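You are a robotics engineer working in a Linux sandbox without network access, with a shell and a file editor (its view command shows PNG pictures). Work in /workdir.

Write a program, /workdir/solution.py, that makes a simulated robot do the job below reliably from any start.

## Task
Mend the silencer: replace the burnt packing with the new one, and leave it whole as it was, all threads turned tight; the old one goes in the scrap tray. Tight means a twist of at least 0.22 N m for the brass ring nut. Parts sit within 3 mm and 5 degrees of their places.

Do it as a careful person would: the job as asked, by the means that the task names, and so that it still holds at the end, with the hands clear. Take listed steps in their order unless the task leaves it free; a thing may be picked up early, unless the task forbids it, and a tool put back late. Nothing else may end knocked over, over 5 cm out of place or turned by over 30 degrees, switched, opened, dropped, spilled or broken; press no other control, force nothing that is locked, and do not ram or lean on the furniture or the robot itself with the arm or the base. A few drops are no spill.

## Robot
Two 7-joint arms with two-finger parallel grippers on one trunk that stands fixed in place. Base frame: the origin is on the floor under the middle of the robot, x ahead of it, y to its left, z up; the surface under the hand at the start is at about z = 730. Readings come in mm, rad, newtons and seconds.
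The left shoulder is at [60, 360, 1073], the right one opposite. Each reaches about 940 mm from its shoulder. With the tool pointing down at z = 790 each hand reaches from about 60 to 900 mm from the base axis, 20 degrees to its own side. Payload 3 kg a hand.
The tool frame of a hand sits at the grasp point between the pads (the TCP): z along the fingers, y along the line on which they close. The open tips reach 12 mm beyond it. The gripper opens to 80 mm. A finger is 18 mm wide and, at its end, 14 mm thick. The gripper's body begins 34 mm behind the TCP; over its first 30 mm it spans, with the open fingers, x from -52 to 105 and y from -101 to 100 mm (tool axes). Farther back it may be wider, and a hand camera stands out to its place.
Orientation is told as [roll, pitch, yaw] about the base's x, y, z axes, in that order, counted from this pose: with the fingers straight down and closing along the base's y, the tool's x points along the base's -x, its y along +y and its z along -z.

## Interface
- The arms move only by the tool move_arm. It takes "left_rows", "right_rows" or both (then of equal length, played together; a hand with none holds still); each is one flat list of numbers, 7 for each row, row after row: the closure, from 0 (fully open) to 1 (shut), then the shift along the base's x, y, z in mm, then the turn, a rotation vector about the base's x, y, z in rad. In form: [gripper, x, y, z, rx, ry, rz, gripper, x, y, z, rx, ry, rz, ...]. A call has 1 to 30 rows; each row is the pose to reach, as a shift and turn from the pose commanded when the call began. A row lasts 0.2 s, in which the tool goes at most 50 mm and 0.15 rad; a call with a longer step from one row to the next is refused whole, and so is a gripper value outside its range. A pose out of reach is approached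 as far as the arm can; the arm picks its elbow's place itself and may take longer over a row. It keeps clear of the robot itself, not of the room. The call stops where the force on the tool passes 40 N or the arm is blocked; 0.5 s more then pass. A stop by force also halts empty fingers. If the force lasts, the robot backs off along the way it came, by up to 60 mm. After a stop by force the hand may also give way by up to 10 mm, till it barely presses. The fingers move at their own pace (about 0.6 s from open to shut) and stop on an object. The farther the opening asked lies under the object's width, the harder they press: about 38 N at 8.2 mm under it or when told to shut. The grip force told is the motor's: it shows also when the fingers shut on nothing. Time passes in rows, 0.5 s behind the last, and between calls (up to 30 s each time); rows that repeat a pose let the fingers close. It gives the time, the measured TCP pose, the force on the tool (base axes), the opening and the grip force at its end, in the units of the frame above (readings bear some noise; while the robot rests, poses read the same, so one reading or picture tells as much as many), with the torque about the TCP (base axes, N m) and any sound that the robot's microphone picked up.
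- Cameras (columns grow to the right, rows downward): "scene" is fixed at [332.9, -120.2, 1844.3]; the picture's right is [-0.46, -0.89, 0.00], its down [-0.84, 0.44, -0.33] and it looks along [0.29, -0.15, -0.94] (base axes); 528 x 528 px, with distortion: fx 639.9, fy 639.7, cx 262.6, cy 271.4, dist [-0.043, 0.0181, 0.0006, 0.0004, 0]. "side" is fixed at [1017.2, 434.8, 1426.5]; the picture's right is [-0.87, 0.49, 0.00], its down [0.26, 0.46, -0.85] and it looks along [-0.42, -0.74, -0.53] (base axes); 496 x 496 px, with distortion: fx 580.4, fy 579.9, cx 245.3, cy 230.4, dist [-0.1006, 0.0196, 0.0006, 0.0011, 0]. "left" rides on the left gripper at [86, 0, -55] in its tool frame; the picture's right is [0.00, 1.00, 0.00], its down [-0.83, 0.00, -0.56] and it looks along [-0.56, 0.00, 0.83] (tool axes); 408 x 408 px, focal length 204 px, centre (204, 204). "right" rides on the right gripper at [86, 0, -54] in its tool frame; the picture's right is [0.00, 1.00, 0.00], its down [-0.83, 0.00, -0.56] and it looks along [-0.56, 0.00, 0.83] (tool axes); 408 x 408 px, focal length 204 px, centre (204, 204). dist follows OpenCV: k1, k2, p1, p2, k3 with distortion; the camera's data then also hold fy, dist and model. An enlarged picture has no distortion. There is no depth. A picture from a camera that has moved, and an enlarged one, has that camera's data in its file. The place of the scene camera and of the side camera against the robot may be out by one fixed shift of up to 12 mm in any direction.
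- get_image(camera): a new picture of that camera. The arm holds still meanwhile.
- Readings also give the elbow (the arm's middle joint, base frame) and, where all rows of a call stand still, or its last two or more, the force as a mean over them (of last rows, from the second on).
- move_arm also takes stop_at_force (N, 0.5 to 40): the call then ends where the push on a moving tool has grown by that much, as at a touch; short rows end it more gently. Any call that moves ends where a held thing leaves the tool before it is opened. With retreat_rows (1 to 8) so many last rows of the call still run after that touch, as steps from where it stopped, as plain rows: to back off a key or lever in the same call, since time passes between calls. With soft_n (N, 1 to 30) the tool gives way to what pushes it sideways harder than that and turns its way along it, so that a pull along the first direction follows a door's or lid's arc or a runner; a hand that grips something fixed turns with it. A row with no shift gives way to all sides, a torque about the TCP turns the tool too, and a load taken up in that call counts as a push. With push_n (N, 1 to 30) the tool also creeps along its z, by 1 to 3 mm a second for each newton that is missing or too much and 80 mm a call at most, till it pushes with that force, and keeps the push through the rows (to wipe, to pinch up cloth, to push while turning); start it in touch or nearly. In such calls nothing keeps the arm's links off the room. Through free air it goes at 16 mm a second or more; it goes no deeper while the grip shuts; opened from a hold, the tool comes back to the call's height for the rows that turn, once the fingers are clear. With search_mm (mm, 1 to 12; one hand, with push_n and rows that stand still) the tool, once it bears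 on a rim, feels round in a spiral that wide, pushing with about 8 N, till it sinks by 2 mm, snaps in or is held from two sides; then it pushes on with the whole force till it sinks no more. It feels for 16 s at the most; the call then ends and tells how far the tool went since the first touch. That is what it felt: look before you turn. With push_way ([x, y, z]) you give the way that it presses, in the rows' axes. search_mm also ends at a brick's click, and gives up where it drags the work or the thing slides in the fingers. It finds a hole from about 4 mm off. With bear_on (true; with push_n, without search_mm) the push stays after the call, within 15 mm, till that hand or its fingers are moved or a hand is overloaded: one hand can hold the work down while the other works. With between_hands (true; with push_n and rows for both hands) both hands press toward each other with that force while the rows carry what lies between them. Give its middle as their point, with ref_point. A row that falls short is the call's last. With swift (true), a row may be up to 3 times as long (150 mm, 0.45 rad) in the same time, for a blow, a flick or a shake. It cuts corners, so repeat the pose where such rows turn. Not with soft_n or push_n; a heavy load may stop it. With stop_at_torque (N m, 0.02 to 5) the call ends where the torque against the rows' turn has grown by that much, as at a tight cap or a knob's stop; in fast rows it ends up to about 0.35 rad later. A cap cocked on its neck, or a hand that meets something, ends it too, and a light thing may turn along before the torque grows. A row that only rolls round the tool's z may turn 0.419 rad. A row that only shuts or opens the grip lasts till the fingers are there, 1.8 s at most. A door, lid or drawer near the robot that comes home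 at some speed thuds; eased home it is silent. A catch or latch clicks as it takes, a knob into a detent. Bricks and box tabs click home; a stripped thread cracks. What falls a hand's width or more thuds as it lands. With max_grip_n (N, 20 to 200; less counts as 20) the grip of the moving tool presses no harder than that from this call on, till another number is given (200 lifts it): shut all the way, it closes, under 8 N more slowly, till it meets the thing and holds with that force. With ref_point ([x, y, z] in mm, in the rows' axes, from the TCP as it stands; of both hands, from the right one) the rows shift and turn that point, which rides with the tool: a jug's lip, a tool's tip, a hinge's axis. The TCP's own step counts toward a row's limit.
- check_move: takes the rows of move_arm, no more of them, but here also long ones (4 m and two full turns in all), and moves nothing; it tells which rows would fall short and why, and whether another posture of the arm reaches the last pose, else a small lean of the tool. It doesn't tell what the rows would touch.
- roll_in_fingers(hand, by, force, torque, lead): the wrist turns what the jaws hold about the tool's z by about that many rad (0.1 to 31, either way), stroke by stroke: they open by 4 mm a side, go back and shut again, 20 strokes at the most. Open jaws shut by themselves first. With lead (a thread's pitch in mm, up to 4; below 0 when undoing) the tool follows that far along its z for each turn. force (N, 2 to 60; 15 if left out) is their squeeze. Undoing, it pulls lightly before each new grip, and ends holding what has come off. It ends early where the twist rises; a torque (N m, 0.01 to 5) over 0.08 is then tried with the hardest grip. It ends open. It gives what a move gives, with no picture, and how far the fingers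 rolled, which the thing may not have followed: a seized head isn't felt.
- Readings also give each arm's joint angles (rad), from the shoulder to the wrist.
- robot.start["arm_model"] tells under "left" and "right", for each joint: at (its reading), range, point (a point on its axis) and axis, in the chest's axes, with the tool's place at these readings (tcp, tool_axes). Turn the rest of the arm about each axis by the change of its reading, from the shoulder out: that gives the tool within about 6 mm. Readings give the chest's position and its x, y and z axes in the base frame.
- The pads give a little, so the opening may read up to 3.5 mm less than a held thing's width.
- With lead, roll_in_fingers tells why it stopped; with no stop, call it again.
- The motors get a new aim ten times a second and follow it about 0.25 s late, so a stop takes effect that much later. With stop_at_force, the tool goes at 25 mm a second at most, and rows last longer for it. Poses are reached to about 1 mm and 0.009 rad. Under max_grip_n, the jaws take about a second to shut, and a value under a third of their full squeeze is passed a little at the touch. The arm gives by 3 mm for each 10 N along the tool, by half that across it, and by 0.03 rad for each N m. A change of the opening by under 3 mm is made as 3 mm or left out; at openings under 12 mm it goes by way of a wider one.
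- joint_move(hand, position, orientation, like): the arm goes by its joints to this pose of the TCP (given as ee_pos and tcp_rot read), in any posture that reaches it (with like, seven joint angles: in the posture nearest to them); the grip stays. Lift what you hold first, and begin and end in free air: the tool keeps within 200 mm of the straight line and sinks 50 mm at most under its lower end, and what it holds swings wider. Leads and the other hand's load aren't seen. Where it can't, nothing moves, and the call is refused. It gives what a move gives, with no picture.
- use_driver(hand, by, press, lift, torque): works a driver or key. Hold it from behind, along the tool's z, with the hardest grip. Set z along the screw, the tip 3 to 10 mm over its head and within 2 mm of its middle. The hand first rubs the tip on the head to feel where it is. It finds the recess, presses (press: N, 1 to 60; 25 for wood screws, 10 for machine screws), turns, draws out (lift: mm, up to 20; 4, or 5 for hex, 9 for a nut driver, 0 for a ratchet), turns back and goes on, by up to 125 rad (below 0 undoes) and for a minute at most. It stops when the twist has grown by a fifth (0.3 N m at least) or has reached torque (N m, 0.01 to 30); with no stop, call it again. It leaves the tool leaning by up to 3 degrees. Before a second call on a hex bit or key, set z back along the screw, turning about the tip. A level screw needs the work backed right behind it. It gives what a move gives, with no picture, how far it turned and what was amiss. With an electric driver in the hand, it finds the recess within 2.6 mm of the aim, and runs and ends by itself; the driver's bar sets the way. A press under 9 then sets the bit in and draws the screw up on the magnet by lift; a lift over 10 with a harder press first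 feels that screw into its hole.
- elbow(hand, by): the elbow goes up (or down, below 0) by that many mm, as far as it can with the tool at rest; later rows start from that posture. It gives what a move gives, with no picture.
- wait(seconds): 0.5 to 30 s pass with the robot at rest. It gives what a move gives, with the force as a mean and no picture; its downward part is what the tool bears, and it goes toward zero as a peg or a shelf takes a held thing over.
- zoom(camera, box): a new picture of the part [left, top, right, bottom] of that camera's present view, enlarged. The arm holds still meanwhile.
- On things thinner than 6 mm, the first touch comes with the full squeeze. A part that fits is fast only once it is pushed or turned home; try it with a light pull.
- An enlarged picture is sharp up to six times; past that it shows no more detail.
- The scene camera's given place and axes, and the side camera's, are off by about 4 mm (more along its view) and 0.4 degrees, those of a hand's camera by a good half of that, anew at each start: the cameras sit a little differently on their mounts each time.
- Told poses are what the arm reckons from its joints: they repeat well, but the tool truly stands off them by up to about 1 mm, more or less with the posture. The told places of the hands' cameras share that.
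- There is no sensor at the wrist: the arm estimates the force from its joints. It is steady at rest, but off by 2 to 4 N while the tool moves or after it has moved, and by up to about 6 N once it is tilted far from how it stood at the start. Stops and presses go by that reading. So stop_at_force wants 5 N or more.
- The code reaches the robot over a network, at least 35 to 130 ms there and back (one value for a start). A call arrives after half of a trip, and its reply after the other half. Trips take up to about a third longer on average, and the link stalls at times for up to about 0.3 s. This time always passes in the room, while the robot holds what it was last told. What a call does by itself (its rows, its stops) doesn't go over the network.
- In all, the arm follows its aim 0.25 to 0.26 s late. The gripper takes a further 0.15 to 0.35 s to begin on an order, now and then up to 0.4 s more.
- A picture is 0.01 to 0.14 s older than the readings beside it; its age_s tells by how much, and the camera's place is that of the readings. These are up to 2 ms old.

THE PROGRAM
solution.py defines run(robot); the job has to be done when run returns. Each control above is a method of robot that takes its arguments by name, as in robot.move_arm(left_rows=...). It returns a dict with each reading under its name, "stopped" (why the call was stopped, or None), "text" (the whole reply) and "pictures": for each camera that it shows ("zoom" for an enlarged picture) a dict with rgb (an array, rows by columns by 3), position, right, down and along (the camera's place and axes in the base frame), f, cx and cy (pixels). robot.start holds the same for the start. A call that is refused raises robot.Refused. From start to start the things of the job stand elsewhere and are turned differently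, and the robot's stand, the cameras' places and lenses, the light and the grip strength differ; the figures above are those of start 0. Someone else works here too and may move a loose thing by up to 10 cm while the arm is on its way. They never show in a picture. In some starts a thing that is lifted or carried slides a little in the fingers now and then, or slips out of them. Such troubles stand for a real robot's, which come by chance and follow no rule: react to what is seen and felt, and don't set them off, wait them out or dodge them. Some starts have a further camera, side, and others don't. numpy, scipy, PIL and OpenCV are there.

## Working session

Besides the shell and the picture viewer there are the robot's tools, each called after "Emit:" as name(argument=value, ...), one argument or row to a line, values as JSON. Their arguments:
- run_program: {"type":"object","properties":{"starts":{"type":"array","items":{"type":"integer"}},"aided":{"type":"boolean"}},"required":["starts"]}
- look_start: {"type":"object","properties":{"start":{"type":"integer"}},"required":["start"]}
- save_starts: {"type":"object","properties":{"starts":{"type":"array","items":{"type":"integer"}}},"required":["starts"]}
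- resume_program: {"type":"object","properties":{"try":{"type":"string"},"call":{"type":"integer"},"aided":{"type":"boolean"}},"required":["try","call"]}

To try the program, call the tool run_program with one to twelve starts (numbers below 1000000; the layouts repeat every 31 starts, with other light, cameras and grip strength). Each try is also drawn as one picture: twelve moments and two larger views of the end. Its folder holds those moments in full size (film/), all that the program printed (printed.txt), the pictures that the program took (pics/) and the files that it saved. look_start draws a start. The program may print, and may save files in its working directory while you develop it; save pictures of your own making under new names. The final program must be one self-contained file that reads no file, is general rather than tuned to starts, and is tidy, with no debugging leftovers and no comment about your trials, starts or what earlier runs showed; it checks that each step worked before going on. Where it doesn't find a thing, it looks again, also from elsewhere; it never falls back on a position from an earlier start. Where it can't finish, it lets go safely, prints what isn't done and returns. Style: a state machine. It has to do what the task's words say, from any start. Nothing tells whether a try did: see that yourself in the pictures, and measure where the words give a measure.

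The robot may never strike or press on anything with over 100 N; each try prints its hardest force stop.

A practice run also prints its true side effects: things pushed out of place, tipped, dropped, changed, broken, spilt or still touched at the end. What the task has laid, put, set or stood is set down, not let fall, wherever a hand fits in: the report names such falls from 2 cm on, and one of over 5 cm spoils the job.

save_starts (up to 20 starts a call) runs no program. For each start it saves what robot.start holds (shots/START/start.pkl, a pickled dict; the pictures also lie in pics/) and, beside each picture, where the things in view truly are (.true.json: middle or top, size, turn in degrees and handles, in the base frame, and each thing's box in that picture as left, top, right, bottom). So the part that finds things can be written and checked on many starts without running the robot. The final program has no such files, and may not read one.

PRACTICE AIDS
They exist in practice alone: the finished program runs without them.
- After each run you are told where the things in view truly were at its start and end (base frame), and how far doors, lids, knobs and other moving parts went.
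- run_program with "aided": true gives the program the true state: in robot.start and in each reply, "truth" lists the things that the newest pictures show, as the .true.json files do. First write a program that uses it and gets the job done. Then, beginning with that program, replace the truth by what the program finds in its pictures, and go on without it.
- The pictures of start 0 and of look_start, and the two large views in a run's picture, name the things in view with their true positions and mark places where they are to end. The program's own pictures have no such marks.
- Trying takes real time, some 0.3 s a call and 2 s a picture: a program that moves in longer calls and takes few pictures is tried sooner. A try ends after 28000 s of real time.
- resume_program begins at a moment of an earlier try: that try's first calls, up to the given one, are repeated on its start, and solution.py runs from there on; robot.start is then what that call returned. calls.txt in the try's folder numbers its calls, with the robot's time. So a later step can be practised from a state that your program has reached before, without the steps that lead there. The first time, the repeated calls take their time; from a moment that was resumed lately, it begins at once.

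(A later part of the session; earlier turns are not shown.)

```bash
cd /workdir; cat dev/src/40_arm.py dev/src/50_grips.py
```

```text
# ---------------------------------------------------------------------------------------------
# The arm and its cameras
# ---------------------------------------------------------------------------------------------

FINGERS_DOWN = np.diag([-1.0, 1.0, -1.0])
FULL_OPENING, FINGER_TIP = 80.0, 12.0
UPPER_ARM, FOREARM, FOREARM_KINK, WRIST_BACK, WRIST_ASIDE = 326.6, 392.8, 0.21, 207.0, 88.0
BRISK, STEADY, SLOW = 40.0, 20.0, 5.0  # mm a row


class Setback(Exception):
    """A step didn't work; the job goes on from what is known."""


def tool_at(bearing, tilt=0.0):
    """Fingers down, the camera on the robot's side, then tilted to point along the bearing."""
    return turn(bearing * UP) @ turn([0, -tilt, 0]) @ FINGERS_DOWN


class Arm:
    def __init__(self, robot, side):
        self.robot, self.side = robot, side
        model = robot.start["arm_model"][side]
        self.shoulder = np.add(robot.start["chest position"], model["point"][1])
        self.roll_sign = np.sign(np.dot(model["axis"][6], np.array(model["tool_axes"])[:, 2]))
        self.roll_range = np.array(model["range"][6])
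        self.read(robot.start)
        self.closure = 1 - min(self.opening / FULL_OPENING, 1.0)
        self.camera = Camera(robot, side, self)

    def read(self, reply):
        self.tcp = np.array(reply[f"{self.side}_ee_pos"], float)
        self.tool = Rotation.from_euler("xyz", reply[f"{self.side}_tcp_rot"]).as_matrix() @ FINGERS_DOWN
        self.opening = reply[f"{self.side}_width"]
        self.roll = reply[f"{self.side}_joint angles"][6]
        self.stopped = reply["stopped"]

    def bearing(self, point):
        return math.atan2(point[1] - self.shoulder[1], point[0] - self.shoulder[0])

    def posture(self, tcps, tools):
        """For tool poses, with the elbow up: the distance from shoulder to wrist, the wrist's
        bend (below 0 is backward), how far the tool points out of the arm's plane, and joint 7."""
        fingers = tools[..., 2]
        back = tcps - WRIST_BACK * fingers - self.shoulder
        wrist = back
        for _ in range(3):
            span = np.linalg.norm(wrist, axis=-1)
            out = unit(wrist * (1, 1, 0))
            normal = np.cross(UP, out)
            cos = (FOREARM ** 2 + span ** 2 - UPPER_ARM ** 2) / (2 * FOREARM * span)
            pitch = np.arcsin(wrist[..., 2] / span) - np.arccos(np.clip(cos, -1, 1)) - FOREARM_KINK
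            forearm = np.cos(pitch)[..., None] * out + np.sin(pitch)[..., None] * UP
            along = np.sum(forearm * fingers, -1)
            aside = unit(forearm - along[..., None] * fingers + 0.6 * np.cross(fingers, normal))
            wrist = back - WRIST_ASIDE * aside
        bend = np.arctan2(np.sum(np.cross(forearm, fingers) * normal, -1), along)
        roll = np.arctan2(np.sum(aside * tools[..., 1], -1), -np.sum(aside * tools[..., 0], -1))
        return (np.linalg.norm(wrist, axis=-1), bend, np.abs(np.sum(fingers * normal, -1)),
                wrap(self.roll_sign * roll, self.roll_range.mean()))

    def strain(self, tcps, tools):
        """How awkward tool poses are for the arm; infinite where they look out of reach."""
        span, bend, aside, roll = self.posture(tcps, tools)
        spare = np.minimum(roll - self.roll_range[0], self.roll_range[1] - roll)
        strain = (0.5 * np.maximum(span - 650, 0) + 0.3 * np.maximum(380 - span, 0) + 10 * aside
                  + 40 * np.maximum(-bend - aside, 0) + 3 * np.abs(roll) + 20 * np.maximum(0.7 - spare, 0))
        return np.where((span < 708) & (span > 250) & (spare > 0.2), strain, np.inf)

    def sweep(self, tcp, tool, count):
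        """Poses from here to there, turning the way that joint 7 allows. Where both poses have
        the same side up, so have all between them."""
        shares = np.linspace(0, 1, count)[:, None]
        tcps = self.tcp + shares * (tcp - self.tcp)
        spine = self.tool[2] if self.tool[2] @ tool[2] > 0.9 else UP
        tip = rotvec_of(turn_between(self.tool @ spine, tool @ spine))
        twist = rotvec_of((turn(tip) @ self.tool).T @ tool) @ spine
        ways = [turn(shares * tip) @ self.tool @ turn(shares * angle * spine)
                for angle in (twist, twist - math.copysign(2 * math.pi, twist))]
        rolls = self.posture(tcps, ways[0])[3]
        ends = np.unwrap(np.append(self.roll, rolls))[-1]
        return tcps, ways[int(abs(ends - rolls[-1]) > 1)]

    def rows(self, poses):
        return [float(value) for tcp, tool in poses
                for value in (self.closure, *(tcp - self.tcp), *rotvec_of(tool @ self.tool.T))]

    def reaches(self, tcp, tool, rise):
        """Whether the arm can go to rise mm above a pose, and down to it."""
        poses = list(zip(*self.sweep(tcp + rise * UP, tool, 12)))[1:] + [(tcp, tool)]
        try:
            return "fall short" not in self.robot.check_move(**{f"{self.side}_rows": self.rows(poses)})["text"]
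        except self.robot.Refused:
            return False

    def follow(self, stops, step, **options):
        """Go through poses (TCP, tool axes); whether it got through without being stopped."""
        corners = [(self.tcp, self.tool)] + list(stops)
        tcps = np.array([tcp for tcp, _ in corners])
        tools = Rotation.from_matrix([tool for _, tool in corners])
        turns = (tools[1:] * tools[:-1].inv()).magnitude()
        lengths = np.maximum(np.linalg.norm(np.diff(tcps, axis=0), axis=1) / step,
                             turns / min(0.13, 0.005 * step))
        times = np.append(0, np.cumsum(lengths + 1e-6))
        ticks = np.linspace(0, times[-1], math.ceil(times[-1]) + 1)[1:]
        poses = list(zip(np.column_stack([np.interp(ticks, times, column) for column in tcps.T]),
                         Slerp(times, tools)(ticks).as_matrix()))
        most = 30 if turns.sum() < 2.6 else 20
        for first in range(0, len(poses), most):
            rows = self.rows(poses[first:first + most])
            self.read(self.robot.move_arm(**{f"{self.side}_rows": rows}, **options))
            if self.stopped:
                return False
        return True

    def move(self, stops, step=BRISK):
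        """Go through poses in free air."""
        if not self.follow(stops, step):
            raise Setback(f"the arm was stopped: {self.stopped}")

    def settle(self, tcp, tool):
        """Go to a pose close by, exactly."""
        for _ in range(3):
            if np.linalg.norm(tcp - self.tcp) < 0.35 and np.linalg.norm(rotvec_of(tool @ self.tool.T)) < 0.004:
                return
            self.move([(tcp, tool)], STEADY / 2)
        if np.linalg.norm(tcp - self.tcp) > 2.5:
            raise Setback("the arm doesn't get where it should")

    def lower(self, z, force=7.0):
        """Go straight down to this height; whether something stopped the tool on the way."""
        return not self.follow([(at_height(self.tcp, z), self.tool)], SLOW, stop_at_force=force)

    def set_jaws(self, opening):
        self.closure = 1 - min(opening / FULL_OPENING, 1.0)
        self.follow([(self.tcp, self.tool)], SLOW, max_grip_n=GRIP_FORCE)

    def holds(self, part):
        return self.closure > 0.99 and abs(self.opening - 2 * part.radius) < 5

    def twist(self, by, force, **options):
        """Roll the ring nut in the fingers, following its thread."""
        self.read(self.robot.roll_in_fingers(hand=self.side, by=by, force=force,
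                                             lead=math.copysign(PITCH, by), **options))
        return self.stopped or ""

    def wait(self, seconds):
        self.read(self.robot.wait(seconds=seconds))


class Camera:
    def __init__(self, robot, name, arm=None):
        self.robot, self.name, self.arm = robot, name, arm
        self.mount = np.zeros(6)
        self.bench_tone = None
        self.first = self.view_of(robot.start["pictures"][name])

    def view_of(self, picture):
        hand = self.arm and (self.arm.tcp, self.arm.tool, self.arm.opening)
        return View(picture, hand, self.mount, USUAL_BENCH_TONE if self.bench_tone is None else self.bench_tone)

    def look(self):
        view = self.view_of(self.robot.get_image(camera=self.name)["pictures"][self.name])
        if self.bench_tone is None:
            self.bench_tone = view.find_bench_tone()
            if self.bench_tone is not None:
                view.bench_tone = self.bench_tone
        return view

    def look_at(self, shape, pose, slack):
        """An enlarged view of a shape, with slack mm of room around it."""
        ring = (shape.radius + slack) * heading(np.arange(12) * math.pi / 6)
        reach = (shape.length / 2 + slack) * UP
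        points = np.vstack([ring + reach, ring - reach]) @ turn_between(UP, pose.axis).T + pose.centre
        if self.arm:
            tcp, tool, _ = self.first.hand
            points = (points - self.arm.tcp) @ self.arm.tool @ tool.T + tcp
        size = self.first.size
        pixels = np.clip(self.first.project(points), 0, size)
        half = np.clip(np.ptp(pixels, axis=0).max(), size.min() / 4, size.min()) / 2
        middle = np.clip((pixels.min(0) + pixels.max(0)) / 2, half, size - half)
        box = [int(round(v)) for v in (*(middle - half), *(middle + half))]
        return self.view_of(self.robot.zoom(camera=self.name, box=box)["pictures"]["zoom"])


# ---------------------------------------------------------------------------------------------
# Choosing grips and ways
# ---------------------------------------------------------------------------------------------

GRIP_FORCE = 40.0
MOST_DROP = 14.0  # how far a part may slide down the tube by itself after it is let go


def slab(corners, ys, spacing=4.0):
    """Points of the tool frame: a line through corners (x, z), repeated at each y."""
    corners = np.array(corners, float)
    line = np.vstack([np.linspace(a, b, math.ceil(np.linalg.norm(b - a) / spacing) + 1)
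                      for a, b in zip(corners, corners[1:])])
    return np.array([(x, y, z) for x, z in line for y in ys])


HAND = np.vstack([
    slab([(-32, -100), (-32, -62), (-22, -34), (22, -34), (32, -62), (32, -100)], np.linspace(-104, 104, 15)),
    slab([(-52, -85), (-52, -40), (-24, -40)], (-20, 0, 20)),
    slab([(30, -92), (66, -72), (88, -45), (106, -62), (106, -88)], (-16, 0, 16)),
    slab([(-65, -270), (-65, -100), (65, -100), (65, -270)], np.linspace(-90, 90, 7), 25)])


def opening_for(part):
    return min(FULL_OPENING, 2 * part.radius + 22)


def hand_points(opening, shut_to=None):
    """Points on the hand, with the fingers anywhere between two openings."""
    inner = (opening if shut_to is None else shut_to + 3) / 2
    ys = np.linspace(inner, opening / 2 + 15, 3)
    return np.vstack([HAND, slab([(-9.5, -34), (-9.5, 12), (9.5, 12), (9.5, -34)], np.append(ys, -ys), 6),
                      slab([(-12, -34), (-12, -12), (12, -12), (12, -34)],
                           (opening / 2 + 30, -opening / 2 - 30), 8)])


def part_points(part, pose):
    disc = np.vstack([r * heading(np.arange(16) * math.pi / 8) for r in (part.radius, part.radius / 2, 0)])
    points = np.vstack([disc + h * UP for h in np.linspace(-0.5, 0.5, 5) * part.length])
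    return points @ turn_between(UP, pose.axis).T + pose.centre


def lift_needed(heights, tcps, tools, points):
    """How far each tool pose has to rise for its points to be above the heights."""
    lifts = np.zeros(len(tcps))
    for i in range(0, len(tcps), 400):
        placed = points @ tools[i:i + 400].transpose(0, 2, 1) + tcps[i:i + 400, None]
        lifts[i:i + 400] = np.max(lookup(heights, placed) - placed[..., 2], 1)
    return lifts


def route(arm, heights, tcp, tool, points, clearance):
    """A way to a pose that keeps the points above the heights and climbs no higher than it must."""
    tcps, tools = arm.sweep(tcp, tool, 41)
    z = tcps[:, 2] + lift_needed(heights, tcps, tools, points) + clearance
    z[[0, -1]] = np.maximum(z[[0, -1]], tcps[[0, -1], 2])
    stride = flat_distance(tcps[0], tcps[1]) + 100 * np.linalg.norm(rotvec_of(tools[1] @ tools[0].T))
    index = np.arange(len(z))
    z = np.max(z - 3 * stride * np.maximum(np.abs(index[:, None] - index) - 1, 0), 1)
    z = np.minimum(np.maximum.accumulate(z), np.maximum.accumulate(z[::-1])[::-1])
    return [(at_height(p, height), axes) for p, height, axes in zip(tcps, z, tools)] + [(tcp, tool)]


@dataclass
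class Grips:
    """Poses of the tool in a part's own frame, and how much less than ideal each is."""
    tcps: np.ndarray
    tools: np.ndarray
    costs: np.ndarray


def grips_on(part):
    """Grips across a part's wall, from either end, at many slants and depths."""
    slants = (0, 0.2, 0.35, 0.5, 0.7, 0.95, 1.2, math.pi / 2)
    depths = (*range(-7, 11), 12, 14, 16, 18, 22, 30, 45)
    grips = []
    for end, slant in itertools.product((1, -1), sorted({*slants, *np.negative(slants)})):
        tool = tool_at(0, slant + math.pi * (end < 0))
        hand = HAND @ tool.T
        hand = hand[np.hypot(hand[:, 0], hand[:, 1]) < part.radius + 2.5]
        pad = min(FINGER_TIP / max(math.cos(slant), 0.01), 9 / max(abs(math.sin(slant)), 0.01))
        low, high = sorted(end * np.array(part.wall))
        for depth in depths:
            height = part.length / 2 - depth
            touching = min(high, height + pad) - max(low, height - pad)
            if touching >= 4 and np.all(end * hand[:, 2] > depth + 2):
                room_to_slide = high - (height - pad)
                cost = 2 * max(20 - room_to_slide, 0) + 0.1 * abs(depth - 12) + 12 * abs(slant)
                grips.append((end * height * UP, tool, cost))
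    return Grips(*map(np.array, zip(*grips)))


def grip_as_held(held):
    """The one grip that goes with a part's pose in the tool frame."""
    tool = turn_between(held.axis, UP)
    return Grips(np.array([-tool @ held.centre]), tool[None], np.zeros(1))


class Postures:
    """For each grip, the ways in which the hand can stand on a part that has one of some poses.

    places: (pose, cost) pairs. With drop, the hand may stop that far above a pose on the tube.
    """

    def __init__(self, arm, bench, part, grips, places, drop=0.0):
        self.arm, self.grips, self.poses, self.rises = arm, grips, [], []
        points = hand_points(opening_for(part), 2 * part.radius)
        columns, maps = [], {}
        for pose, cost in places:
            on_tube = bench.on_tube(pose)
            if on_tube not in maps:
                maps[on_tube] = [bench.heights(margin, part, 2.0 if on_tube else None) for margin in (5, 15)]
            first = arm.bearing(pose.centre) if pose.lean < 0.3 else math.atan2(*pose.axis[1::-1])
            spins = turn_between(UP, pose.axis) @ turn(np.outer(first + np.arange(24) * math.pi / 12, UP))
            tools = spins @ grips.tools[:, None]
            tcps = pose.centre + np.einsum("sij,gj->gsi", spins, grips.tcps)
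            rise = 50.0
            if on_tube:
                rise = max(rise, bench.level + TUBE_TOP + 20 + part.length / 2 - pose.centre[2])
            costs = cost + np.maximum(arm.strain(tcps, tools), arm.strain(tcps + rise * UP, tools))
            costs[(tools[..., 2, 2] > 0.1) | (np.abs(tools[..., 2, 1]) > 0.33)] = np.inf
            open_ = np.isfinite(costs)
            tight, roomy = (lift_needed(heights, tcps[open_], tools[open_], points) + 0.9
                            for heights in maps[on_tube])
            tight = np.maximum(tight, 0)
            costs[open_] += np.where(tight > drop * on_tube, np.inf, tight + 25 * (roomy > tight + 0.5))
            costs += 40 * np.abs(tools[..., 2, 1])
            tcps[open_] += tight[:, None] * UP
            columns.append((tcps, tools, costs))
            self.poses += [pose] * len(spins)
            self.rises += [rise] * len(spins)
        self.tcps, self.tools, self.costs = (np.concatenate(arrays, 1) for arrays in zip(*columns))

    def best(self, grip):
        """(TCP, tool axes, the part's pose) of the best posture for a grip, or None if the robot
        says that it can't reach that one; it is then struck off."""
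        column = self.costs[grip].argmin()
        tcp, tool = self.tcps[grip, column], self.tools[grip, column]
        if self.arm.reaches(tcp, tool, self.rises[column]):
            return tcp, tool, self.poses[column]
        self.costs[np.all(self.grips.tools == self.grips.tools[grip], (1, 2)), column] = np.inf
        return None


def choose(grips, *postures):
    """The best postures, one of each set, that share a grip; None if there are none."""
    for _ in range(25):
        costs = grips.costs + sum(p.costs.min(1) for p in postures)
        if np.isinf(costs.min()):
            break
        chosen = [p.best(costs.argmin()) for p in postures]
        if all(chosen):
            return chosen
    return None
```

```bash
cd /workdir/dev; cat common.py; cat xlib.py; cat e6.py; cat t7.py
```

```text
import glob,pickle,json,sys,os,time
SRC=sorted(glob.glob('/workdir/dev/src/*.py'))
def source(upto='99'): return ''.join(open(f).read() for f in SRC if os.path.basename(f)[:2]<=upto)
exec(compile(source(),'solution','exec'),globals())
def overlay(view,items,k=2):
    im=cv2.resize(bgr(view),None,fx=k,fy=k,interpolation=cv2.INTER_CUBIC)
    for shape,pose,posts in items:
        P,px,n,sh=view.edges(shape,pose.centre[None],pose.axis[None],2.0,posts)
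        for u in px[sh]: cv2.circle(im,(int(((u[0]+.5)*k-.5)*16),int(((u[1]+.5)*k-.5)*16)),16,(0,0,255),-1,cv2.LINE_AA,4)
    return im
def tiles(ims,cols,sz,out='/workdir/dev/t.png'):
    L=[]
    for im in ims:
        k=sz/max(im.shape[:2]); im=cv2.resize(im,None,fx=k,fy=k,interpolation=cv2.INTER_AREA)
        c=np.zeros((sz,sz,3),np.uint8); c[:im.shape[0],:im.shape[1]]=im[:sz,:sz]; L.append(c)
    while len(L)%cols: L.append(L[0]*0)
    cv2.imwrite(out,np.vstack([np.hstack(L[k:k+cols]) for k in range(0,len(L),cols)]))
def label(im,t,y=20,s=0.7):
    cv2.putText(im,t,(4,y),0,s,(0,0,0),4); cv2.putText(im,t,(4,y),0,s,(0,255,255),1); return im
NAMES={'brass ring nut':NUT,'blue end cap':CAP,'silencer sleeve':SLEEVE,'new packing':NEW,'burnt packing':OLD}
def loadpic(path):
    d=json.load(open(path[:-4]+'.json')); d['rgb']=cv2.imread(path)[:,:,::-1].copy(); return d
class Plot:
    C={'orange':(0,140,255),'b':(255,0,0),'gray':(130,130,130),'m':(255,0,255),'k':(0,0,0),'y':(0,200,200),'g':(0,160,0),'r':(0,0,255)}
    def __init__(s,xr,yr,n=800,g=0.2):
        s.xr,s.yr,s.n=xr,yr,n; s.im=np.full((n,n,3),255,np.uint8)
        for x in np.arange(-4,4,g):
            u,v=s.px(x,x); cv2.line(s.im,(u,0),(u,n),(220,)*3); cv2.line(s.im,(0,v),(n,v),(220,)*3)
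            cv2.putText(s.im,'%.1f'%x,(u,n-4),0,.4,(0,0,0)); cv2.putText(s.im,'%.1f'%x,(2,v),0,.4,(0,0,0))
    def px(s,x,y): return int((x-s.xr[0])/(s.xr[1]-s.xr[0])*s.n),int((s.yr[1]-y)/(s.yr[1]-s.yr[0])*s.n)
    def plot(s,X,Y,m='.',color='k',ms=1):
        for x,y in zip(X,Y): cv2.circle(s.im,s.px(x,y),0 if m==',' else 1 if m=='.' else 2,s.C[color],1)
def truths(s):
    out={}
    for f in glob.glob(f'/workdir/shots/{s}/pics/*.true.json'):
        d=json.load(open(f))
        for t in (d if isinstance(d,list) else d['things']):
            out[t['name']+('' if 'centre' in t else ' top')]=t
    return out
def start(s): return pickle.load(open(f'/workdir/shots/{s}/start.pkl','rb'))

def bgr(v):
    l,rg,bg=np.moveaxis(v.tones,-1,0); g=l-(rg+bg)/2.7
    return np.clip(np.exp(np.dstack([g+bg/.9,g,g+rg/.9]))-13.5,0,255).astype(np.uint8)
import numpy as np, cv2, math, time, pickle
from scipy.spatial.transform import Rotation as Rot
R0=np.diag([-1.,1.,-1.])
def ori(yaw,tilt=0.,flip=0.):
    return Rot.from_euler('z',yaw).as_matrix()@Rot.from_euler('y',-tilt).as_matrix()@Rot.from_euler('z',flip).as_matrix()@R0
class X:
    def __init__(s,robot,hand):
        s.r=robot; s.h=hand; s.last=robot.start; s.g=0.; s.n=0; s.truth=robot.start.get('truth')
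    def note(s,r,tag,full=False):
        s.n+=1
        if s.h+'_ee_pos' in r: s.last=r
        if r.get('truth'): s.truth=r['truth']
        h=s.h
        extra=[l[:200] for l in r['text'].split('\n') if not l.startswith(('left_','right_','chest','t:',h+' joints allow','stopped:'))]
        if h+'_ee_pos' in r:
            print(s.n,tag,'t',r['t'],r[h+'_ee_pos'],r[h+'_tcp_rot'],'F',r[h+'_wrist_force'],'T',r[h+'_wrist_torque'],'w',r[h+'_width'],r[h+'_finger_force'],'stop',(r['stopped'] or '')[:60],[e for e in extra if not e.startswith(('stopped in','stops so'))],list(r.get('pictures',{})))
        else: print(s.n,tag,extra)
        if full: print(r['text'])
        return r
    @property
    def p(s): return np.array(s.last[s.h+'_ee_pos'])
    @property
    def R(s): return Rot.from_euler('xyz',s.last[s.h+'_tcp_rot']).as_matrix()@R0
    def go(s,p=None,R=None,g=None,step=40.,hold=0,tag='go',**kw):
        if g is not None: s.g=g
        d=np.zeros(3) if p is None else np.array(p,float)-s.p
        w=np.zeros(3) if R is None else Rot.from_matrix(R@s.R.T).as_rotvec()
        if np.linalg.norm(w)>1.2:
            sg=-1 if s.h=='right' else 1
            q=s.last[s.h+'_joint angles'][6]+sg*w[2]
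            if not -3.6<q<2.0: w=w-2*np.pi*w/np.linalg.norm(w)
        n=max(1,int(math.ceil(max(np.linalg.norm(d)/step,np.linalg.norm(w)/0.14))))
        if n>30-hold:
            s.go(s.p+d/2,Rot.from_rotvec(w/2).as_matrix()@s.R,step=step,**kw); return s.go(p,R,step=step,hold=hold,tag=tag,**kw)
        rows=[]
        for i in list(range(1,n+1))+[n]*hold: rows+=[s.g]+list(d*i/n)+list(w*i/n)
        return s.note(s.r.move_arm(**{s.h+'_rows':[float(v) for v in rows]},**kw),tag)
    def by(s,d,**kw): return s.go(s.p+np.array(d,float),**kw)
    def grip(s,g,**kw): return s.go(g=g,tag='grip',**kw)
    def pic(s,cam=None):
        r=s.r.get_image(camera=cam or s.h); s.truth=r.get('truth'); s.n+=1; return r
    def zoom(s,box,cam=None):
        s.n+=1; return s.r.zoom(camera=cam or s.h,box=box)
    def find(s,name):
        for t in s.truth:
            if t['name']==name and 'centre' in t: return t
    def show(s):
        print('      ',' | '.join(f"{t['name']} {t.get('centre')} t{t.get('tilt')} {t.get('foot_top_z')}" for t in s.truth if any(k in t['name'] for k in('packing','sleeve','cap','nut'))))
def run(robot):
    tr={t['name']:t for t in robot.start['truth'] if 'centre' in t}
    top=[t for t in robot.start['truth'] if 'top' in t and t['name']=='scrap tray'][0]
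    c=np.array(tr['brass ring nut']['centre'])*[1,1,0]
    hand='right' if c[1]<0 else 'left'; sg=1 if hand=='left' else -1
    x=X(robot,hand); o=X(robot,'left' if hand=='right' else 'right')
    S=np.array([60,360*sg,0.]); LOG=[]; K={}
    import io,contextlib
    out=open('log.txt','w')
    on=x.note
    def note(r,tag,full=False):
        with contextlib.redirect_stdout(out): on(r,tag)
        upd(r); rel(tag)
        if r['stopped'] and 'as much as was asked' not in r['stopped']: print(x.n,tag,'STOP',r['stopped'][:150])
        for l in r['text'].split('\n'):
            if 'out of reach' in l or 'sound' in l or 'hear' in l: print(x.n,tag,l[:150])
        return r
    x.note=note
    held=[None]
    def upd(r):
        for t in r.get('truth') or []:
            if 'centre' in t:
                old=K.get(t['name'])
                if old and t['name']!=held[0] and 'bulb' not in t['name'] and 'orange' not in t['name'] and np.linalg.norm(np.array(old['centre'])-t['centre'])>4: print(x.n,'  MOVED',t['name'],old['centre'],'->',t['centre'],'tilt',t['tilt'],'tcp',x.p)
                K[t['name']]=t
    lastrel=[None]
    def rel(tag):
        if held[0] and held[0] in K:
            t=K[held[0]]; d=x.R.T@(np.array(t['centre'])-x.p)
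            out.write(f"      rel {held[0]} {d.round(1)} tilt {t['tilt']}\n")
            if lastrel[0] is not None and (np.linalg.norm(d-lastrel[0][0])>2.5 or abs(t['tilt']-lastrel[0][1])>2): print(x.n,'  SLID',held[0],lastrel[0][0].round(1),'->',d.round(1),'tilt',t['tilt'],'at',t['centre'],'tcp',x.p,'w',x.last[hand+'_width'])
            lastrel[0]=(d,t['tilt'])
    def snap(tag,box=None,cam=None):
        r=x.pic(cam) if box is None else x.zoom(box,cam)
        x.truth=r['truth']; upd(r); rel(tag)
        p=list(r['pictures'].values())[0]
        LOG.append(dict(tag=tag,pic=p,truth=r['truth'],p=x.p,R=x.R,w=x.last[hand+'_width'],hand=hand))
        pickle.dump(LOG,open('shots.pkl','wb'))
    upd(robot.start)
    def az(p): return math.atan2(p[1]-S[1],p[0]-S[0])
    def at(p,z): return np.array([p[0],p[1],z])
    def hold(n): held[0]=n; lastrel[0]=None; rel('')
    def lost(): return x.last[hand+'_width']<20
    with contextlib.redirect_stdout(out): o.go([330,-200*sg,1180])
    b=math.radians(tr['silencer sleeve']['yaw']+90); back=np.array([math.cos(b),math.sin(b),0]); right=np.array([math.sin(b),-math.cos(b),0])
    spots={'brass ring nut':c+right*110-back*210,'blue end cap':c+right*185-back*210,'silencer sleeve':c+right*160-back*70}
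    V=ori(az(c)); T=ori(az(c),0.35)
    x.go(at(c,1100),V); snap('survey'); x.go(at(c,965),V); snap('stack',[124,154,284,314])
    x.go(at(c,925),V,g=0.3,step=15); x.go(at(c,925),V)
    held[0]='brass ring nut'
    for i in range(4):
        r=x.note(robot.roll_in_fingers(hand=hand,by=-30,force=20,lead=-1.5),'roll'); lastrel[0]=None
        if r[hand+'_width']<40: break
    x.g=1
    def carry(name,q,z,R,zhigh):
        hold(name); snap('held0 '+name)
        x.go(at(x.p,x.p[2]+20),step=10,max_grip_n=30); x.go(at(x.p,zhigh),step=25); snap('held1 '+name)
        if lost(): return False
        x.go(at(q,zhigh),R); x.go(at(q,z),R); x.go(at(q,z),R); snap('held2 '+name,[104,110,304,340] if 'cap' in name or 'nut' in name else None)
        return not lost()
    def drop(n=30,step=3):
        x.by([0,0,-n],step=step,stop_at_force=6); snap('down'); x.grip(0.); x.by([0,0,50]); snap('left'); print(x.n,'put',held[0],K[held[0]]['centre'],K[held[0]]['tilt']); held[0]=None
    def pick(name,dz,R,zhigh=970):
        x.go(at(x.p,max(zhigh,x.p[2])),g=0); x.go(at(K[name]['centre'],zhigh),R); snap('above '+name)
        for i in range(3):
            q=K[name]['centre']; z=K[name]['foot_top_z'][1]+dz
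            x.go(at(q,z+50),R); snap('near '+name,[104,124,304,324])
            if np.linalg.norm(np.array(q)-K[name]['centre'])<3: break
        x.go(at(q,z),R,step=10); x.go(at(q,z),R); x.grip(1,max_grip_n=30)
    def fail(n):
        robot.wait(seconds=2); x.by([0,0,40]); snap('lost'); snap('lost',cam='scene'); print('LOST',n,K[n])
    for name,dz,R,zh in(('brass ring nut',None,V,970),('blue end cap',-1,V,980),('silencer sleeve',-2,T,1075),('burnt packing',5.5,V,1065)):
        q=spots.get(name,top['top'])
        if dz is not None: pick(name,dz,R)
        z=x.p[2]-K[name]['foot_top_z'][0]+750
        if not carry(name,q,z,ori(az(q),0.35 if R is T else 0),zh): return fail(name)
        drop()
    p=np.array(K['new packing']['centre'])*[1,1,0]
    best=None
    for tilt in(0.1,0.25,0.4):
      for da in np.arange(-1.2,1.21,0.1):
        R=ori(az(p)+da,tilt); pts=(np.array([at(c,z) for z in range(780,930,10)])-at(p,836))@R
        def bd(lo,hi): return np.linalg.norm(np.maximum(0,np.maximum(np.array(lo)-pts,pts-np.array(hi))),axis=1).min()
        cl=min(bd([-32,-101,-300],[32,101,-34]),bd([-52,-25,-300],[105,25,-34]),bd([-10,-60,-34],[10,60,12]))-11
        w=at(p,836)-R[:,2]*207+ori(az(p)+da*0,tilt)[:,0]*88-at(S,1073)
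        sc=min(cl,25)-abs(da)*10-max(0,np.linalg.norm(w)-680)
        if best is None or sc>best[0]: best=(sc,da,tilt,cl,np.linalg.norm(w))
    print('pack grasp',np.round(best,2))
    Q=ori(az(p)+best[1],best[2])
    pick('new packing',-6,Q)
    x.go(at(x.p,900),Q); 
    if not carry('new packing',c,1045,ori(az(c),best[2]),1060): return fail('new packing')
    drop(160,6)
    for name,dz,tl,zh,z,n in(('silencer sleeve',-2,.35,1075,1030,140),('blue end cap',-1,0,980,955,55),('brass ring nut',0,0,970,950,30)):
        pick(name,dz,ori(az(K[name]['centre']),tl))
        if not carry(name,c,z,ori(az(c),tl),zh): return fail(name)
        drop(n,5)
    print('done',{k:(v['centre'],v['tilt']) for k,v in K.items() if any(s in k for s in('packing','sleeve','cap','nut'))})
from common import *
class Fake:
    class Refused(Exception): pass
    def __init__(s,d): s.start=d
    def check_move(s,**k): return {'text':''}
def desc(arm,tcp,tool,pose):
    z=tool[:,2]; sp=arm.posture(tcp,tool)
    tilt=math.acos(-z[2])*(1 if tool[2,0]<=0 else -1)
    return 'z%.0f t%.2f sp%.0f b%.1f a%.1f r%.1f'%(tcp[2],tilt,*sp)
if __name__=='__main__':
  for s in (map(int,sys.argv[1:]) if sys.argv[1:] else range(31)):
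    d=start(s); T=truths(s); v=View(d['pictures']['scene']); v.bench_tone=v.find_bench_tone()
    b=Bench(); c=at_height(T['brass ring nut']['centre'],730); v.set_mount(np.append(c-b.likely_feet(v)[0],[0,0,0])); b.set_foot(c)
    b.find_tray(v); b.note(NEW,Pose(np.array(T['new packing']['centre'])))
    vs=[v]
    for k in('side','left','right'):
        w=View(d['pictures'][k]); t=w.find_bench_tone()
        if t is not None: w.bench_tone=t; vs.append(w)
    b.chart(vs)
    arm=Arm(Fake(d),'left' if c[1]>0 else 'right'); t0=time.time()
    out=[]
    for part,goal in((NUT,'b'),(CAP,'b'),(SLEEVE,'b'),(OLD,'y'),(NEW,'t'),(SLEEVE,'t'),(CAP,'t'),(NUT,'t')):
        G=grips_on(part)
        if goal=='t': goals=[(Pose(b.seat(part).centre+6*(part is NUT)*UP),0)]
        else: goals=[(Pose(p+part.length/2*UP),k) for p,k in (b.parking_places(part,arm.shoulder) if goal=='b' else b.tray_places(part))]
        r=choose(G,Postures(arm,b,part,G,[(b.poses[part],0)]),Postures(arm,b,part,G,goals,MOST_DROP)) if goals else None
        if r is None: out.append(part.name+' NONE'); b.note(part,goals[0][0] if goals else None); continue
        b.note(part,r[1][2]); out.append(part.name[:8].ljust(9)+desc(arm,*r[0])+' -> '+desc(arm,*r[1])+' '+str((r[1][2].centre-c)[:2].round()))
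    print(s,round(time.time()-t0,1),*(out if sys.argv[1:] else [o for o in out if 'NONE' in o or o.startswith('new')]),sep='\n   ' if sys.argv[1:] else ' ')
```

```bash
cd /workdir/dev; cat t6.py; cat t3.py; ls ../runs/010_start1 ../runs/012_start0; head -c 3000 ../runs/010_start1/printed.txt; head -50 ../runs/010_start1/calls.txt
```

```text
from common import *
ims=[]
for s in range(40):
    d=start(s); T=truths(s); v=View(d['pictures']['scene']); v.bench_tone=v.find_bench_tone()
    b=Bench(); t0=time.time(); F=b.likely_feet(v); c=at_height(T['brass ring nut']['centre'],730)
    b.set_foot(F[0] if F else c); t1=time.time(); ok=b.find_tray(v); t2=time.time(); b.chart([v]); t3=time.time()
    off=b.foot-c
    P=b.likely_poses(v,NEW,upright=True); t4=time.time()
    e=[int(flat_distance(p.centre-off,T['new packing']['centre'])) for p in P]
    tt=T.get('scrap tray top') or T['scrap tray']; tc=tt.get('top') or tt['centre']
    print(s,[int(flat_distance(f,c)) for f in F],'tray',ok and ((b.tray.centre-off-tc)[:2].round(),round(wrap(2*(math.atan2(b.tray.along[1],b.tray.along[0])-math.radians(tt['yaw']+90)))/2*57.3)),'new',e,np.round([t1-t0,t2-t1,t3-t2,t4-t3],1))
    if s<10:
        H=b.heights(0)-730; im=cv2.applyColorMap(np.clip(H*0.85,0,255).astype(np.uint8),cv2.COLORMAP_TURBO); im[b.inland>0]//=2;im[b.inland>0]+=100
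        ims.append(label(im[::-1,::-1].copy(),str(s)))
tiles(ims,4,490)
from common import *
D={}
for s in (1,2,9,16,17,27):
    L=pickle.load(open(f'/workdir/runs/010_start{s}/shots.pkl','rb'))
    for l in L:
        if not l['tag'].startswith(('near','held2','above')): continue
        name=l['tag'].split(' ',1)[1]
        t=[t for t in l['truth'] if t['name']==name]
        if not t or t[0]['tilt']>1: continue
        D.setdefault(name,[]).append((s,View(l['pic'],(l['p'],l['R'],l['w'])),np.array(t[0]['centre'],float),l))
def test(name,sh,tags=('near','held2')):
    R=[]
    for s,v,c,l in D[name]:
        if not l['tag'].startswith(tags): continue
        f=fit([(v,sh,0,())],Pose(c),spread((2,2,2),(0.02,0.02,0)))
        st,_,_=edge_strips(v,sh,f.pose,1.5,())
        R.append([*(l['R'].T@(f.pose.centre-c)),*(l['R'].T@np.cross(UP,f.pose.axis)*57.3)[:2],f.support,st[:,STRIP].mean()])
    R=np.array(R); return R.mean(0).round(3),R[:,3:5].std(0).round(2),len(R)
if __name__=='__main__':
    for n in NAMES: print(n,test(n,NAMES[n]))
    for b,ch,fu in((26.5,0,0),(26.7,0,0),(27,0,0),(27.3,0,0),(26.5,0,0.5),(26.5,0,1),(27,0.4,0),(26.5,0.4,0.4)):
        print(b,ch,fu,test('silencer sleeve',pipe('s','s',28.5,130,b,ch,fu),('near',)))
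    for r in(25.5,26,26.5,27):
      for h in (-11,-10):
        sh=Shape("c","blue",28.5,22,10.6,((28.5,6.0,(SIDE,CONE)),(28.5,-3.0,(SIDE,BOTTOM)),(10.6,11.0,(TOP,)),(r,h,((0.96,-0.27),BOTTOM))),((28.5,-3,6),))
        print(r,h,test('blue end cap',sh,('held2',)))
../runs/010_start1:
calls.txt
film
film.png
log.txt
pics
printed.txt
shots.pkl
solution.py

../runs/012_start0:
calls.txt
film
film.png
hand.pkl
pics
printed.txt
solution.py
8 roll STOP it has come off its thread and is still held
20   SLID brass ring nut [0.1 0.9 7.3] -> [ 0.1  0.8 56.9] tilt 0 at [550.0, -414.0, 737.0] tcp [ 549.9 -414.6  793.9] w 79.9
21 put brass ring nut [550.0, -414.0, 737.0] 0
41   SLID blue end cap [ 0.1 -0.2  9.5] -> [-0.2 -0.7 58.7] tilt 0 at [550.0, -490.0, 741.0] tcp [ 549.9 -489.3  799.7] w 79.9
42 put blue end cap [550.0, -490.0, 741.0] 0
62   SLID silencer sleeve [21.3 -0.2 58.9] -> [ 38.1   0.5 106.5] tilt 0 at [690.0, -465.0, 795.0] tcp [ 689.6 -465.2  908.1] w 79.7
63 put silencer sleeve [690.0, -465.0, 795.0] 0
83   SLID burnt packing [ 0.3  0.5 61.8] -> [ -0.3   1.2 111. ] tilt 0 at [618.0, -185.0, 790.0] tcp [ 618.  -185.9  901. ] w 79.9
84 put burnt packing [618.0, -185.0, 790.0] 0
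pack grasp [ 2.3000e+01 -2.0000e-01  1.0000e-01  2.9850e+01  6.4942e+02]
93   MOVED new packing [814.0, -415.0, 786.0] -> [814.0, -416.0, 850.0] tilt 0 tcp [ 813.5 -415.6  899.7]
102 go STOP stopped in row 27 (right hand): the force on the tool passed its limit at 40 N (the readings are from after the stop); the commanded pose is now the m
104   SLID new packing [ 4.7  0.2 49. ] -> [ 6.9  0.2 60.8] tilt 0 at [760.0, -305.0, 831.0] tcp [ 760.7 -305.6  892.2] w 79.7
105   SLID new packing [ 6.9  0.2 60.8] -> [ 11.4  -0.5 110.1] tilt 0 at [760.0, -305.0, 831.0] tcp [ 760.  -305.3  941.7] w 79.7
106 put new packing [760.0, -305.0, 831.0] 0
126   SLID silencer sleeve [21.2  0.3 60. ] -> [ 38.1   0.2 107.1] tilt 0 at [760.0, -305.0, 832.0] tcp [ 759.5 -305.2  945.7] w 79.7
127 put silencer sleeve [760.0, -305.0, 832.0] 0
147   SLID blue end cap [ 1.1  0.6 10.2] -> [ 0.7 -0.2 60.1] tilt 0 at [759.0, -305.0, 900.0] tcp [ 759.8 -305.2  960.1] w 79.9
148 put blue end cap [759.0, -305.0, 900.0] 0
168   SLID brass ring nut [0.5 0.2 6.9] -> [ 0.1  0.4 56.6] tilt 0 at [760.0, -305.0, 924.0] tcp [ 760.2 -305.4  980.6] w 79.7
169 put brass ring nut [760.0, -305.0, 924.0] 0
done {'new packing': ([760.0, -305.0, 831.0], 0), 'silencer sleeve': ([760.0, -305.0, 832.0], 0), 'blue end cap': ([759.0, -305.0, 900.0], 0), 'brass ring nut': ([760.0, -305.0, 924.0], 0), 'burnt packing': ([618.0, -185.0, 790.0], 0)}
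1 1.6 s move_arm
2 5.1 s move_arm
3 5.1 s get_image
4 6.6 s move_arm
5 6.6 s zoom
6 7.9 s move_arm
7 8.7 s move_arm
8 79.3 s roll_in_fingers
9 141.4 s roll_in_fingers
10 141.4 s get_image
11 142.4 s move_arm
12 143.1 s move_arm
13 143.2 s get_image
14 149.3 s move_arm
15 151.1 s move_arm
16 151.8 s move_arm
17 151.8 s zoom
18 154.1 s move_arm
19 154.1 s get_image
20 155.7 s move_arm
21 156.6 s move_arm
22 156.7 s get_image
23 158.2 s move_arm
24 160.1 s move_arm
25 160.1 s get_image
26 160.8 s move_arm
27 160.9 s zoom
28 162.6 s move_arm
29 163.4 s move_arm
30 164.9 s move_arm
31 165.0 s get_image
32 165.9 s move_arm
33 167.1 s move_arm
34 167.1 s get_image
35 170.1 s move_arm
36 172.6 s move_arm
37 173.3 s move_arm
38 173.4 s zoom
39 175.6 s move_arm
40 175.7 s get_image
41 177.0 s move_arm
42 177.9 s move_arm
43 178.0 s get_image
44 179.6 s move_arm
45 181.6 s move_arm
46 181.7 s get_image
47 182.6 s move_arm
48 182.6 s zoom
49 184.2 s move_arm
50 184.9 s move_arm
```

View /workdir/start0/pics/000_scene.png

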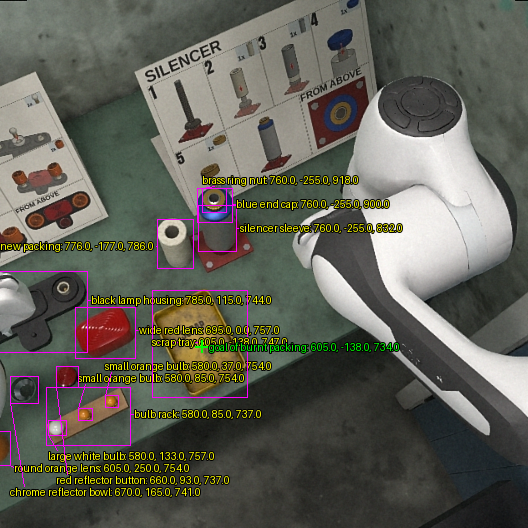

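View /workdir/start0/pics/000_side.png

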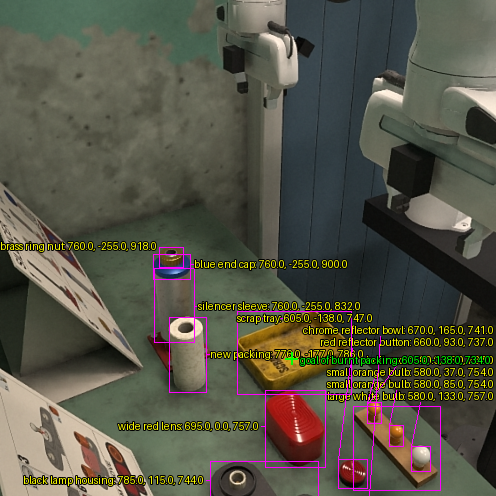

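```bash
cd /workdir; cat dev/e7.py dev/e8.py | cut -c1-220; cut -c1-210 runs/011_start0/printed.txt | head -40; grep -n "^10[0-4] \|^[89] " runs/010_start1/log.txt | cut -c1-420
```

```text
def run(robot):
    x=X(robot,'right'); x.g=0.3
    c=np.array([760,-255,0.])
    def yaw():
        return [t['yaw'] for t in x.truth if 'nut' in t['name']],[t['centre'][2] for t in x.truth if 'nut' in t['name']]
    import io,contextlib
    def q(f,*a,**k):
        with contextlib.redirect_stdout(io.StringIO()): return f(*a,**k)
    def st(tag,r): print(tag,'rot',r['right_tcp_rot'][2],'Tz',r['right_wrist_torque'][2],'w',r['right_width'],r['right_finger_force'],yaw(),r['stopped'],[l for l in r['text'].split('\n') if 'heard' in l])
    q(x.go,c+[0,0,960],ori(1.5),g=0.3); q(x.go,c+[0,0,924.5],ori(1.5),step=10); q(x.go,c+[0,0,924.5],ori(1.5)); x.pic()
    # empty baseline
    for k in range(3): st('empty',q(x.go,None,ori(1.5-0.05*(k+1)),hold=2))
    st('grip',q(x.grip,1,max_grip_n=200))
    for k in range(14):
        r=x.note(robot.move_arm(right_rows=[1,0,0,0,0,0,-0.03,1,0,0,0,0,0,-0.06]+[1,0,0,0,0,0,-0.06]*2),'') if 0 else robot.move_arm(right_rows=[1,0,0,0,0,0,-0.03,1,0,0,0,0,0,-0.06]+[1,0,0,0,0,0,-0.06]*2)
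        x.truth=r['truth']; x.last=r; st('turn',r)
    st('open',q(x.grip,0.3))
    print([k for k in r.keys() if k.startswith('right')])
def run(robot):
    x=X(robot,'right'); o=X(robot,'left')
    import io,contextlib
    L=[]
    with contextlib.redirect_stdout(io.StringIO()):
        o.go([450,200,1150])
        for yaw,tilt in((0,0),(1.0,0),(-0.5,0),(2.4,0),(-2.0,0)):
            x.go([560,-100,1010],ori(yaw,tilt)); x.go([560,-100,1010],ori(yaw,tilt))
            c=robot.start['pictures']['side']; d=np.array([560,-100,1100])-c['position']
            u=c['cx']+c['f']*(d@c['right'])/(d@c['along']); v=c['cy']+c['f']*(d@c['down'])/(d@c['along'])
            r=x.zoom([u-110,v-110,u+110,v+110],'side'); L.append(dict(pic=r['pictures']['zoom'],p=x.p,R=x.R))
    pickle.dump(L,open('hand.pkl','wb'))
    def chk(p,R):
        d=np.array(p)-x.p; w=Rot.from_matrix(R@x.R.T).as_rotvec()
        r=robot.check_move(right_rows=[0.,*map(float,d),*map(float,w)]); print({k:v for k,v in r.items() if k!='pictures'})
    with contextlib.redirect_stdout(io.StringIO()): x.go([560,-250,1010],ori(0,0))
    chk([760,-255,907],ori(0,1.57)); chk([760,-255,907],ori(0.8,1.57)); chk([760,-255,907],ori(0,1.2)); chk([1000,-255,907],ori(0,0)); chk([600,-255,807],ori(0,0))
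empty rot 1.45 Tz -0.06 w 57.5 0.1 ([86.0], [918.0]) None []
empty rot 1.407 Tz -0.01 w 57.5 0.1 ([86.0], [918.0]) None []
empty rot 1.342 Tz -0.09 w 57.5 0.0 ([86.0], [918.0]) None []
grip rot 1.342 Tz -0.07 w 34.9 38.3 ([86.0], [918.0]) None []
turn rot 1.286 Tz -0.15 w 34.5 38.1 ([86.0], [918.0]) None []
turn rot 1.237 Tz 0.18 w 34.4 37.7 ([86.0], [918.0]) None []
turn rot 1.181 Tz 0.49 w 34.4 37.9 ([84.0], [918.0]) None []
turn rot 1.126 Tz 0.43 w 34.4 37.8 ([81.0], [918.0]) None []
turn rot 1.061 Tz 0.52 w 34.8 37.8 ([81.0], [918.0]) None []
turn rot 1.0 Tz 0.56 w 35.1 37.9 ([81.0], [918.0]) None []
turn rot 0.939 Tz 0.28 w 35.3 37.9 ([81.0], [918.0]) None []
turn rot 0.873 Tz 0.11 w 35.3 37.7 ([80.0], [918.0]) None []
turn rot 0.812 Tz 0.13 w 35.2 38.0 ([80.0], [918.0]) None []
turn rot 0.749 Tz 0.22 w 35.0 37.9 ([80.0], [918.0]) None []
turn rot 0.686 Tz -0.2 w 34.6 37.9 ([80.0], [918.0]) None []
turn rot 0.634 Tz 0.38 w 34.4 38.1 ([80.0], [918.0]) None []
turn rot 0.585 Tz 0.55 w 34.4 37.9 ([80.0], [918.0]) None []
turn rot 0.522 Tz 0.55 w 34.8 38.0 ([80.0], [918.0]) None []
open rot 0.504 Tz -0.01 w 55.8 0.1 ([80.0], [918.0]) None []
['right_ee_pos', 'right_tcp_rot', 'right_wrist_force', 'right_mean force', 'right_wrist_torque', 'right_width', 'right_finger_force', 'right_joint angles', 'right_elbow', "right joints allow a turn about the to
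8:8 roll t 141.4 [759.7, -304.6, 936.2] [0.012, 0.0, -2.54] F [1.1, -2.4, -4.0] T [0.08, 0.25, -0.14] w 34.6 17.6 stop it has come off its thread and is still held ['fingers rolled: -12.566', 'strokes: 5'] []
134:100 go t 232.7 [760.4, -306.0, 1044.2] [0.007, -0.103, 0.073] F [-0.6, 0.2, 0.3] T [-0.06, -0.08, 0.05] w 49.7 27.6 stop  [] []
137:102 go t 239.7 [760.7, -305.6, 892.2] [0.007, -0.103, 0.073] F [-0.5, -0.5, 0.7] T [-0.11, 0.11, -0.05] w 49.7 27.0 stop stopped in row 27 (right hand): the force on the tool passed [] []
140:104 grip t 240.9 [760.7, -305.6, 892.2] [0.007, -0.103, 0.073] F [-0.1, -0.7, 0.4] T [-0.09, 0.09, -0.05] w 79.7 0.0 stop  [] []
```

```bash
cd /workdir/dev; sed -i 's/tilt=math.acos(-z\[2\])/tilt=math.acos(np.clip(-z[2],-1,1))/' t7.py; python3 t7.py 0 1 9 16
```

```text
0
   17.2
   ring nut z924 t0.00 sp623 b1.0 a0.0 r0.0 -> z743 t0.00 sp563 b0.5 a0.0 r0.0 [ -64. -139.]
   end cap  z910 t0.00 sp622 b1.0 a0.0 r0.0 -> z751 t0.00 sp491 b0.4 a0.0 r0.0 [-136.  -67.]
   sleeve   z893 t0.00 sp621 b0.9 a0.0 r0.0 -> z856 t0.00 sp486 b0.6 a0.0 r0.0 [-136. -211.]
   burnt pa z875 t-0.95 sp520 b-0.4 a0.4 r-1.7 -> z834 t-0.95 sp627 b1.6 a0.6 r-0.6 [-157.  120.]
   new pack z834 t0.00 sp652 b0.9 a0.0 r-0.5 -> z893 t0.00 sp621 b0.9 a0.0 r0.0 [0. 0.]
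   sleeve   z852 t0.00 sp486 b0.6 a0.0 r0.0 -> z893 t0.00 sp621 b0.9 a0.0 r0.0 [0. 0.]
   end cap  z743 t0.00 sp493 b0.4 a0.0 r0.0 -> z910 t0.00 sp622 b1.0 a0.0 r0.0 [0. 0.]
   ring nut z743 t0.00 sp563 b0.5 a0.0 r0.0 -> z930 t0.00 sp623 b1.0 a0.0 r0.0 [0. 0.]
1
   17.1
   ring nut z924 t0.00 sp617 b1.0 a0.0 r0.0 -> z743 t0.00 sp492 b0.4 a0.0 r0.0 [-136.  -77.]
   end cap  z910 t0.00 sp616 b0.9 a0.0 r0.0 -> z751 t0.00 sp548 b0.5 a0.0 r0.0 [ -88. -173.]
   sleeve   z894 t0.20 sp575 b0.6 a0.0 r0.0 -> z857 t0.20 sp622 b0.6 a0.0 r0.0 [ 20. 151.]
   burnt pa z875 t-0.95 sp515 b-0.4 a0.4 r-1.7 -> z834 t-0.95 sp624 b1.6 a0.6 r-0.6 [-142.  122.]
   new pack z834 t0.00 sp669 b1.0 a0.0 r0.0 -> z893 t0.00 sp615 b0.9 a0.0 r0.0 [0. 0.]
   sleeve   z852 t0.20 sp623 b0.6 a0.0 r0.0 -> z894 t0.20 sp575 b0.6 a0.0 r0.0 [0. 0.]
   end cap  z743 t0.00 sp549 b0.5 a0.0 r0.0 -> z910 t0.00 sp616 b0.9 a0.0 r0.0 [0. 0.]
   ring nut z743 t0.00 sp492 b0.4 a0.0 r0.0 -> z930 t0.00 sp617 b1.0 a0.0 r0.0 [0. 0.]
9
   14.2
   ring nut z926 t0.20 sp645 b0.8 a0.0 r0.0 -> z745 t0.20 sp622 b0.5 a0.0 r0.0 [ -80. -153.]
   end cap  z911 t0.20 sp645 b0.8 a0.0 r0.0 -> z752 t0.20 sp566 b0.4 a0.1 r0.6 [-92. 123.]
   sleeve   z895 t0.35 sp618 b0.5 a0.0 r0.0 -> z858 t0.35 sp462 b0.1 a0.0 r0.0 [-152.   75.]
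   burnt pa z875 t-0.95 sp580 b-0.2 a0.4 r-1.9 -> z834 t-0.95 sp619 b1.4 a0.7 r-0.7 [-161.  -44.]
   new pack z830 t-0.95 sp700 b0.5 a0.8 r-1.5 -> z875 t-0.95 sp580 b-0.2 a0.4 r-1.9 [0. 0.]
   sleeve   z853 t0.35 sp463 b0.1 a0.0 r0.0 -> z894 t0.35 sp618 b0.5 a0.0 r0.0 [0. 0.]
   end cap  z745 t0.20 sp568 b0.3 a0.1 r0.6 -> z911 t0.20 sp645 b0.8 a0.0 r0.0 [0. 0.]
   ring nut z746 t0.35 sp645 b0.7 a0.3 r1.6 -> z933 t0.35 sp618 b0.6 a0.0 r0.0 [0. 0.]
16
   16.1
   ring nut z924 t0.00 sp623 b1.0 a0.0 r0.0 -> z743 t0.00 sp563 b0.5 a0.0 r0.0 [ -64. -139.]
   end cap  z910 t0.00 sp621 b1.0 a0.0 r0.0 -> z751 t0.00 sp491 b0.4 a0.0 r0.0 [-136.  -67.]
   sleeve   z893 t0.00 sp620 b0.9 a0.0 r0.0 -> z856 t0.00 sp587 b0.8 a0.0 r0.0 [ -40. -247.]
   burnt pa z875 t-0.95 sp520 b-0.4 a0.4 r-1.7 -> z834 t-0.95 sp620 b1.4 a0.7 r-0.7 [-112.  102.]
   new pack z836 t0.50 sp682 b0.4 a0.0 r0.0 -> z894 t0.50 sp533 b0.1 a0.0 r0.0 [0. 0.]
   sleeve   z852 t0.00 sp587 b0.8 a0.0 r0.0 -> z893 t0.00 sp620 b0.9 a0.0 r0.0 [0. 0.]
   end cap  z743 t0.00 sp493 b0.4 a0.0 r0.0 -> z910 t0.00 sp621 b1.0 a0.0 r0.0 [0. 0.]
   ring nut z743 t0.00 sp563 b0.5 a0.0 r0.0 -> z930 t0.00 sp623 b1.0 a0.0 r0.0 [0. 0.]
```

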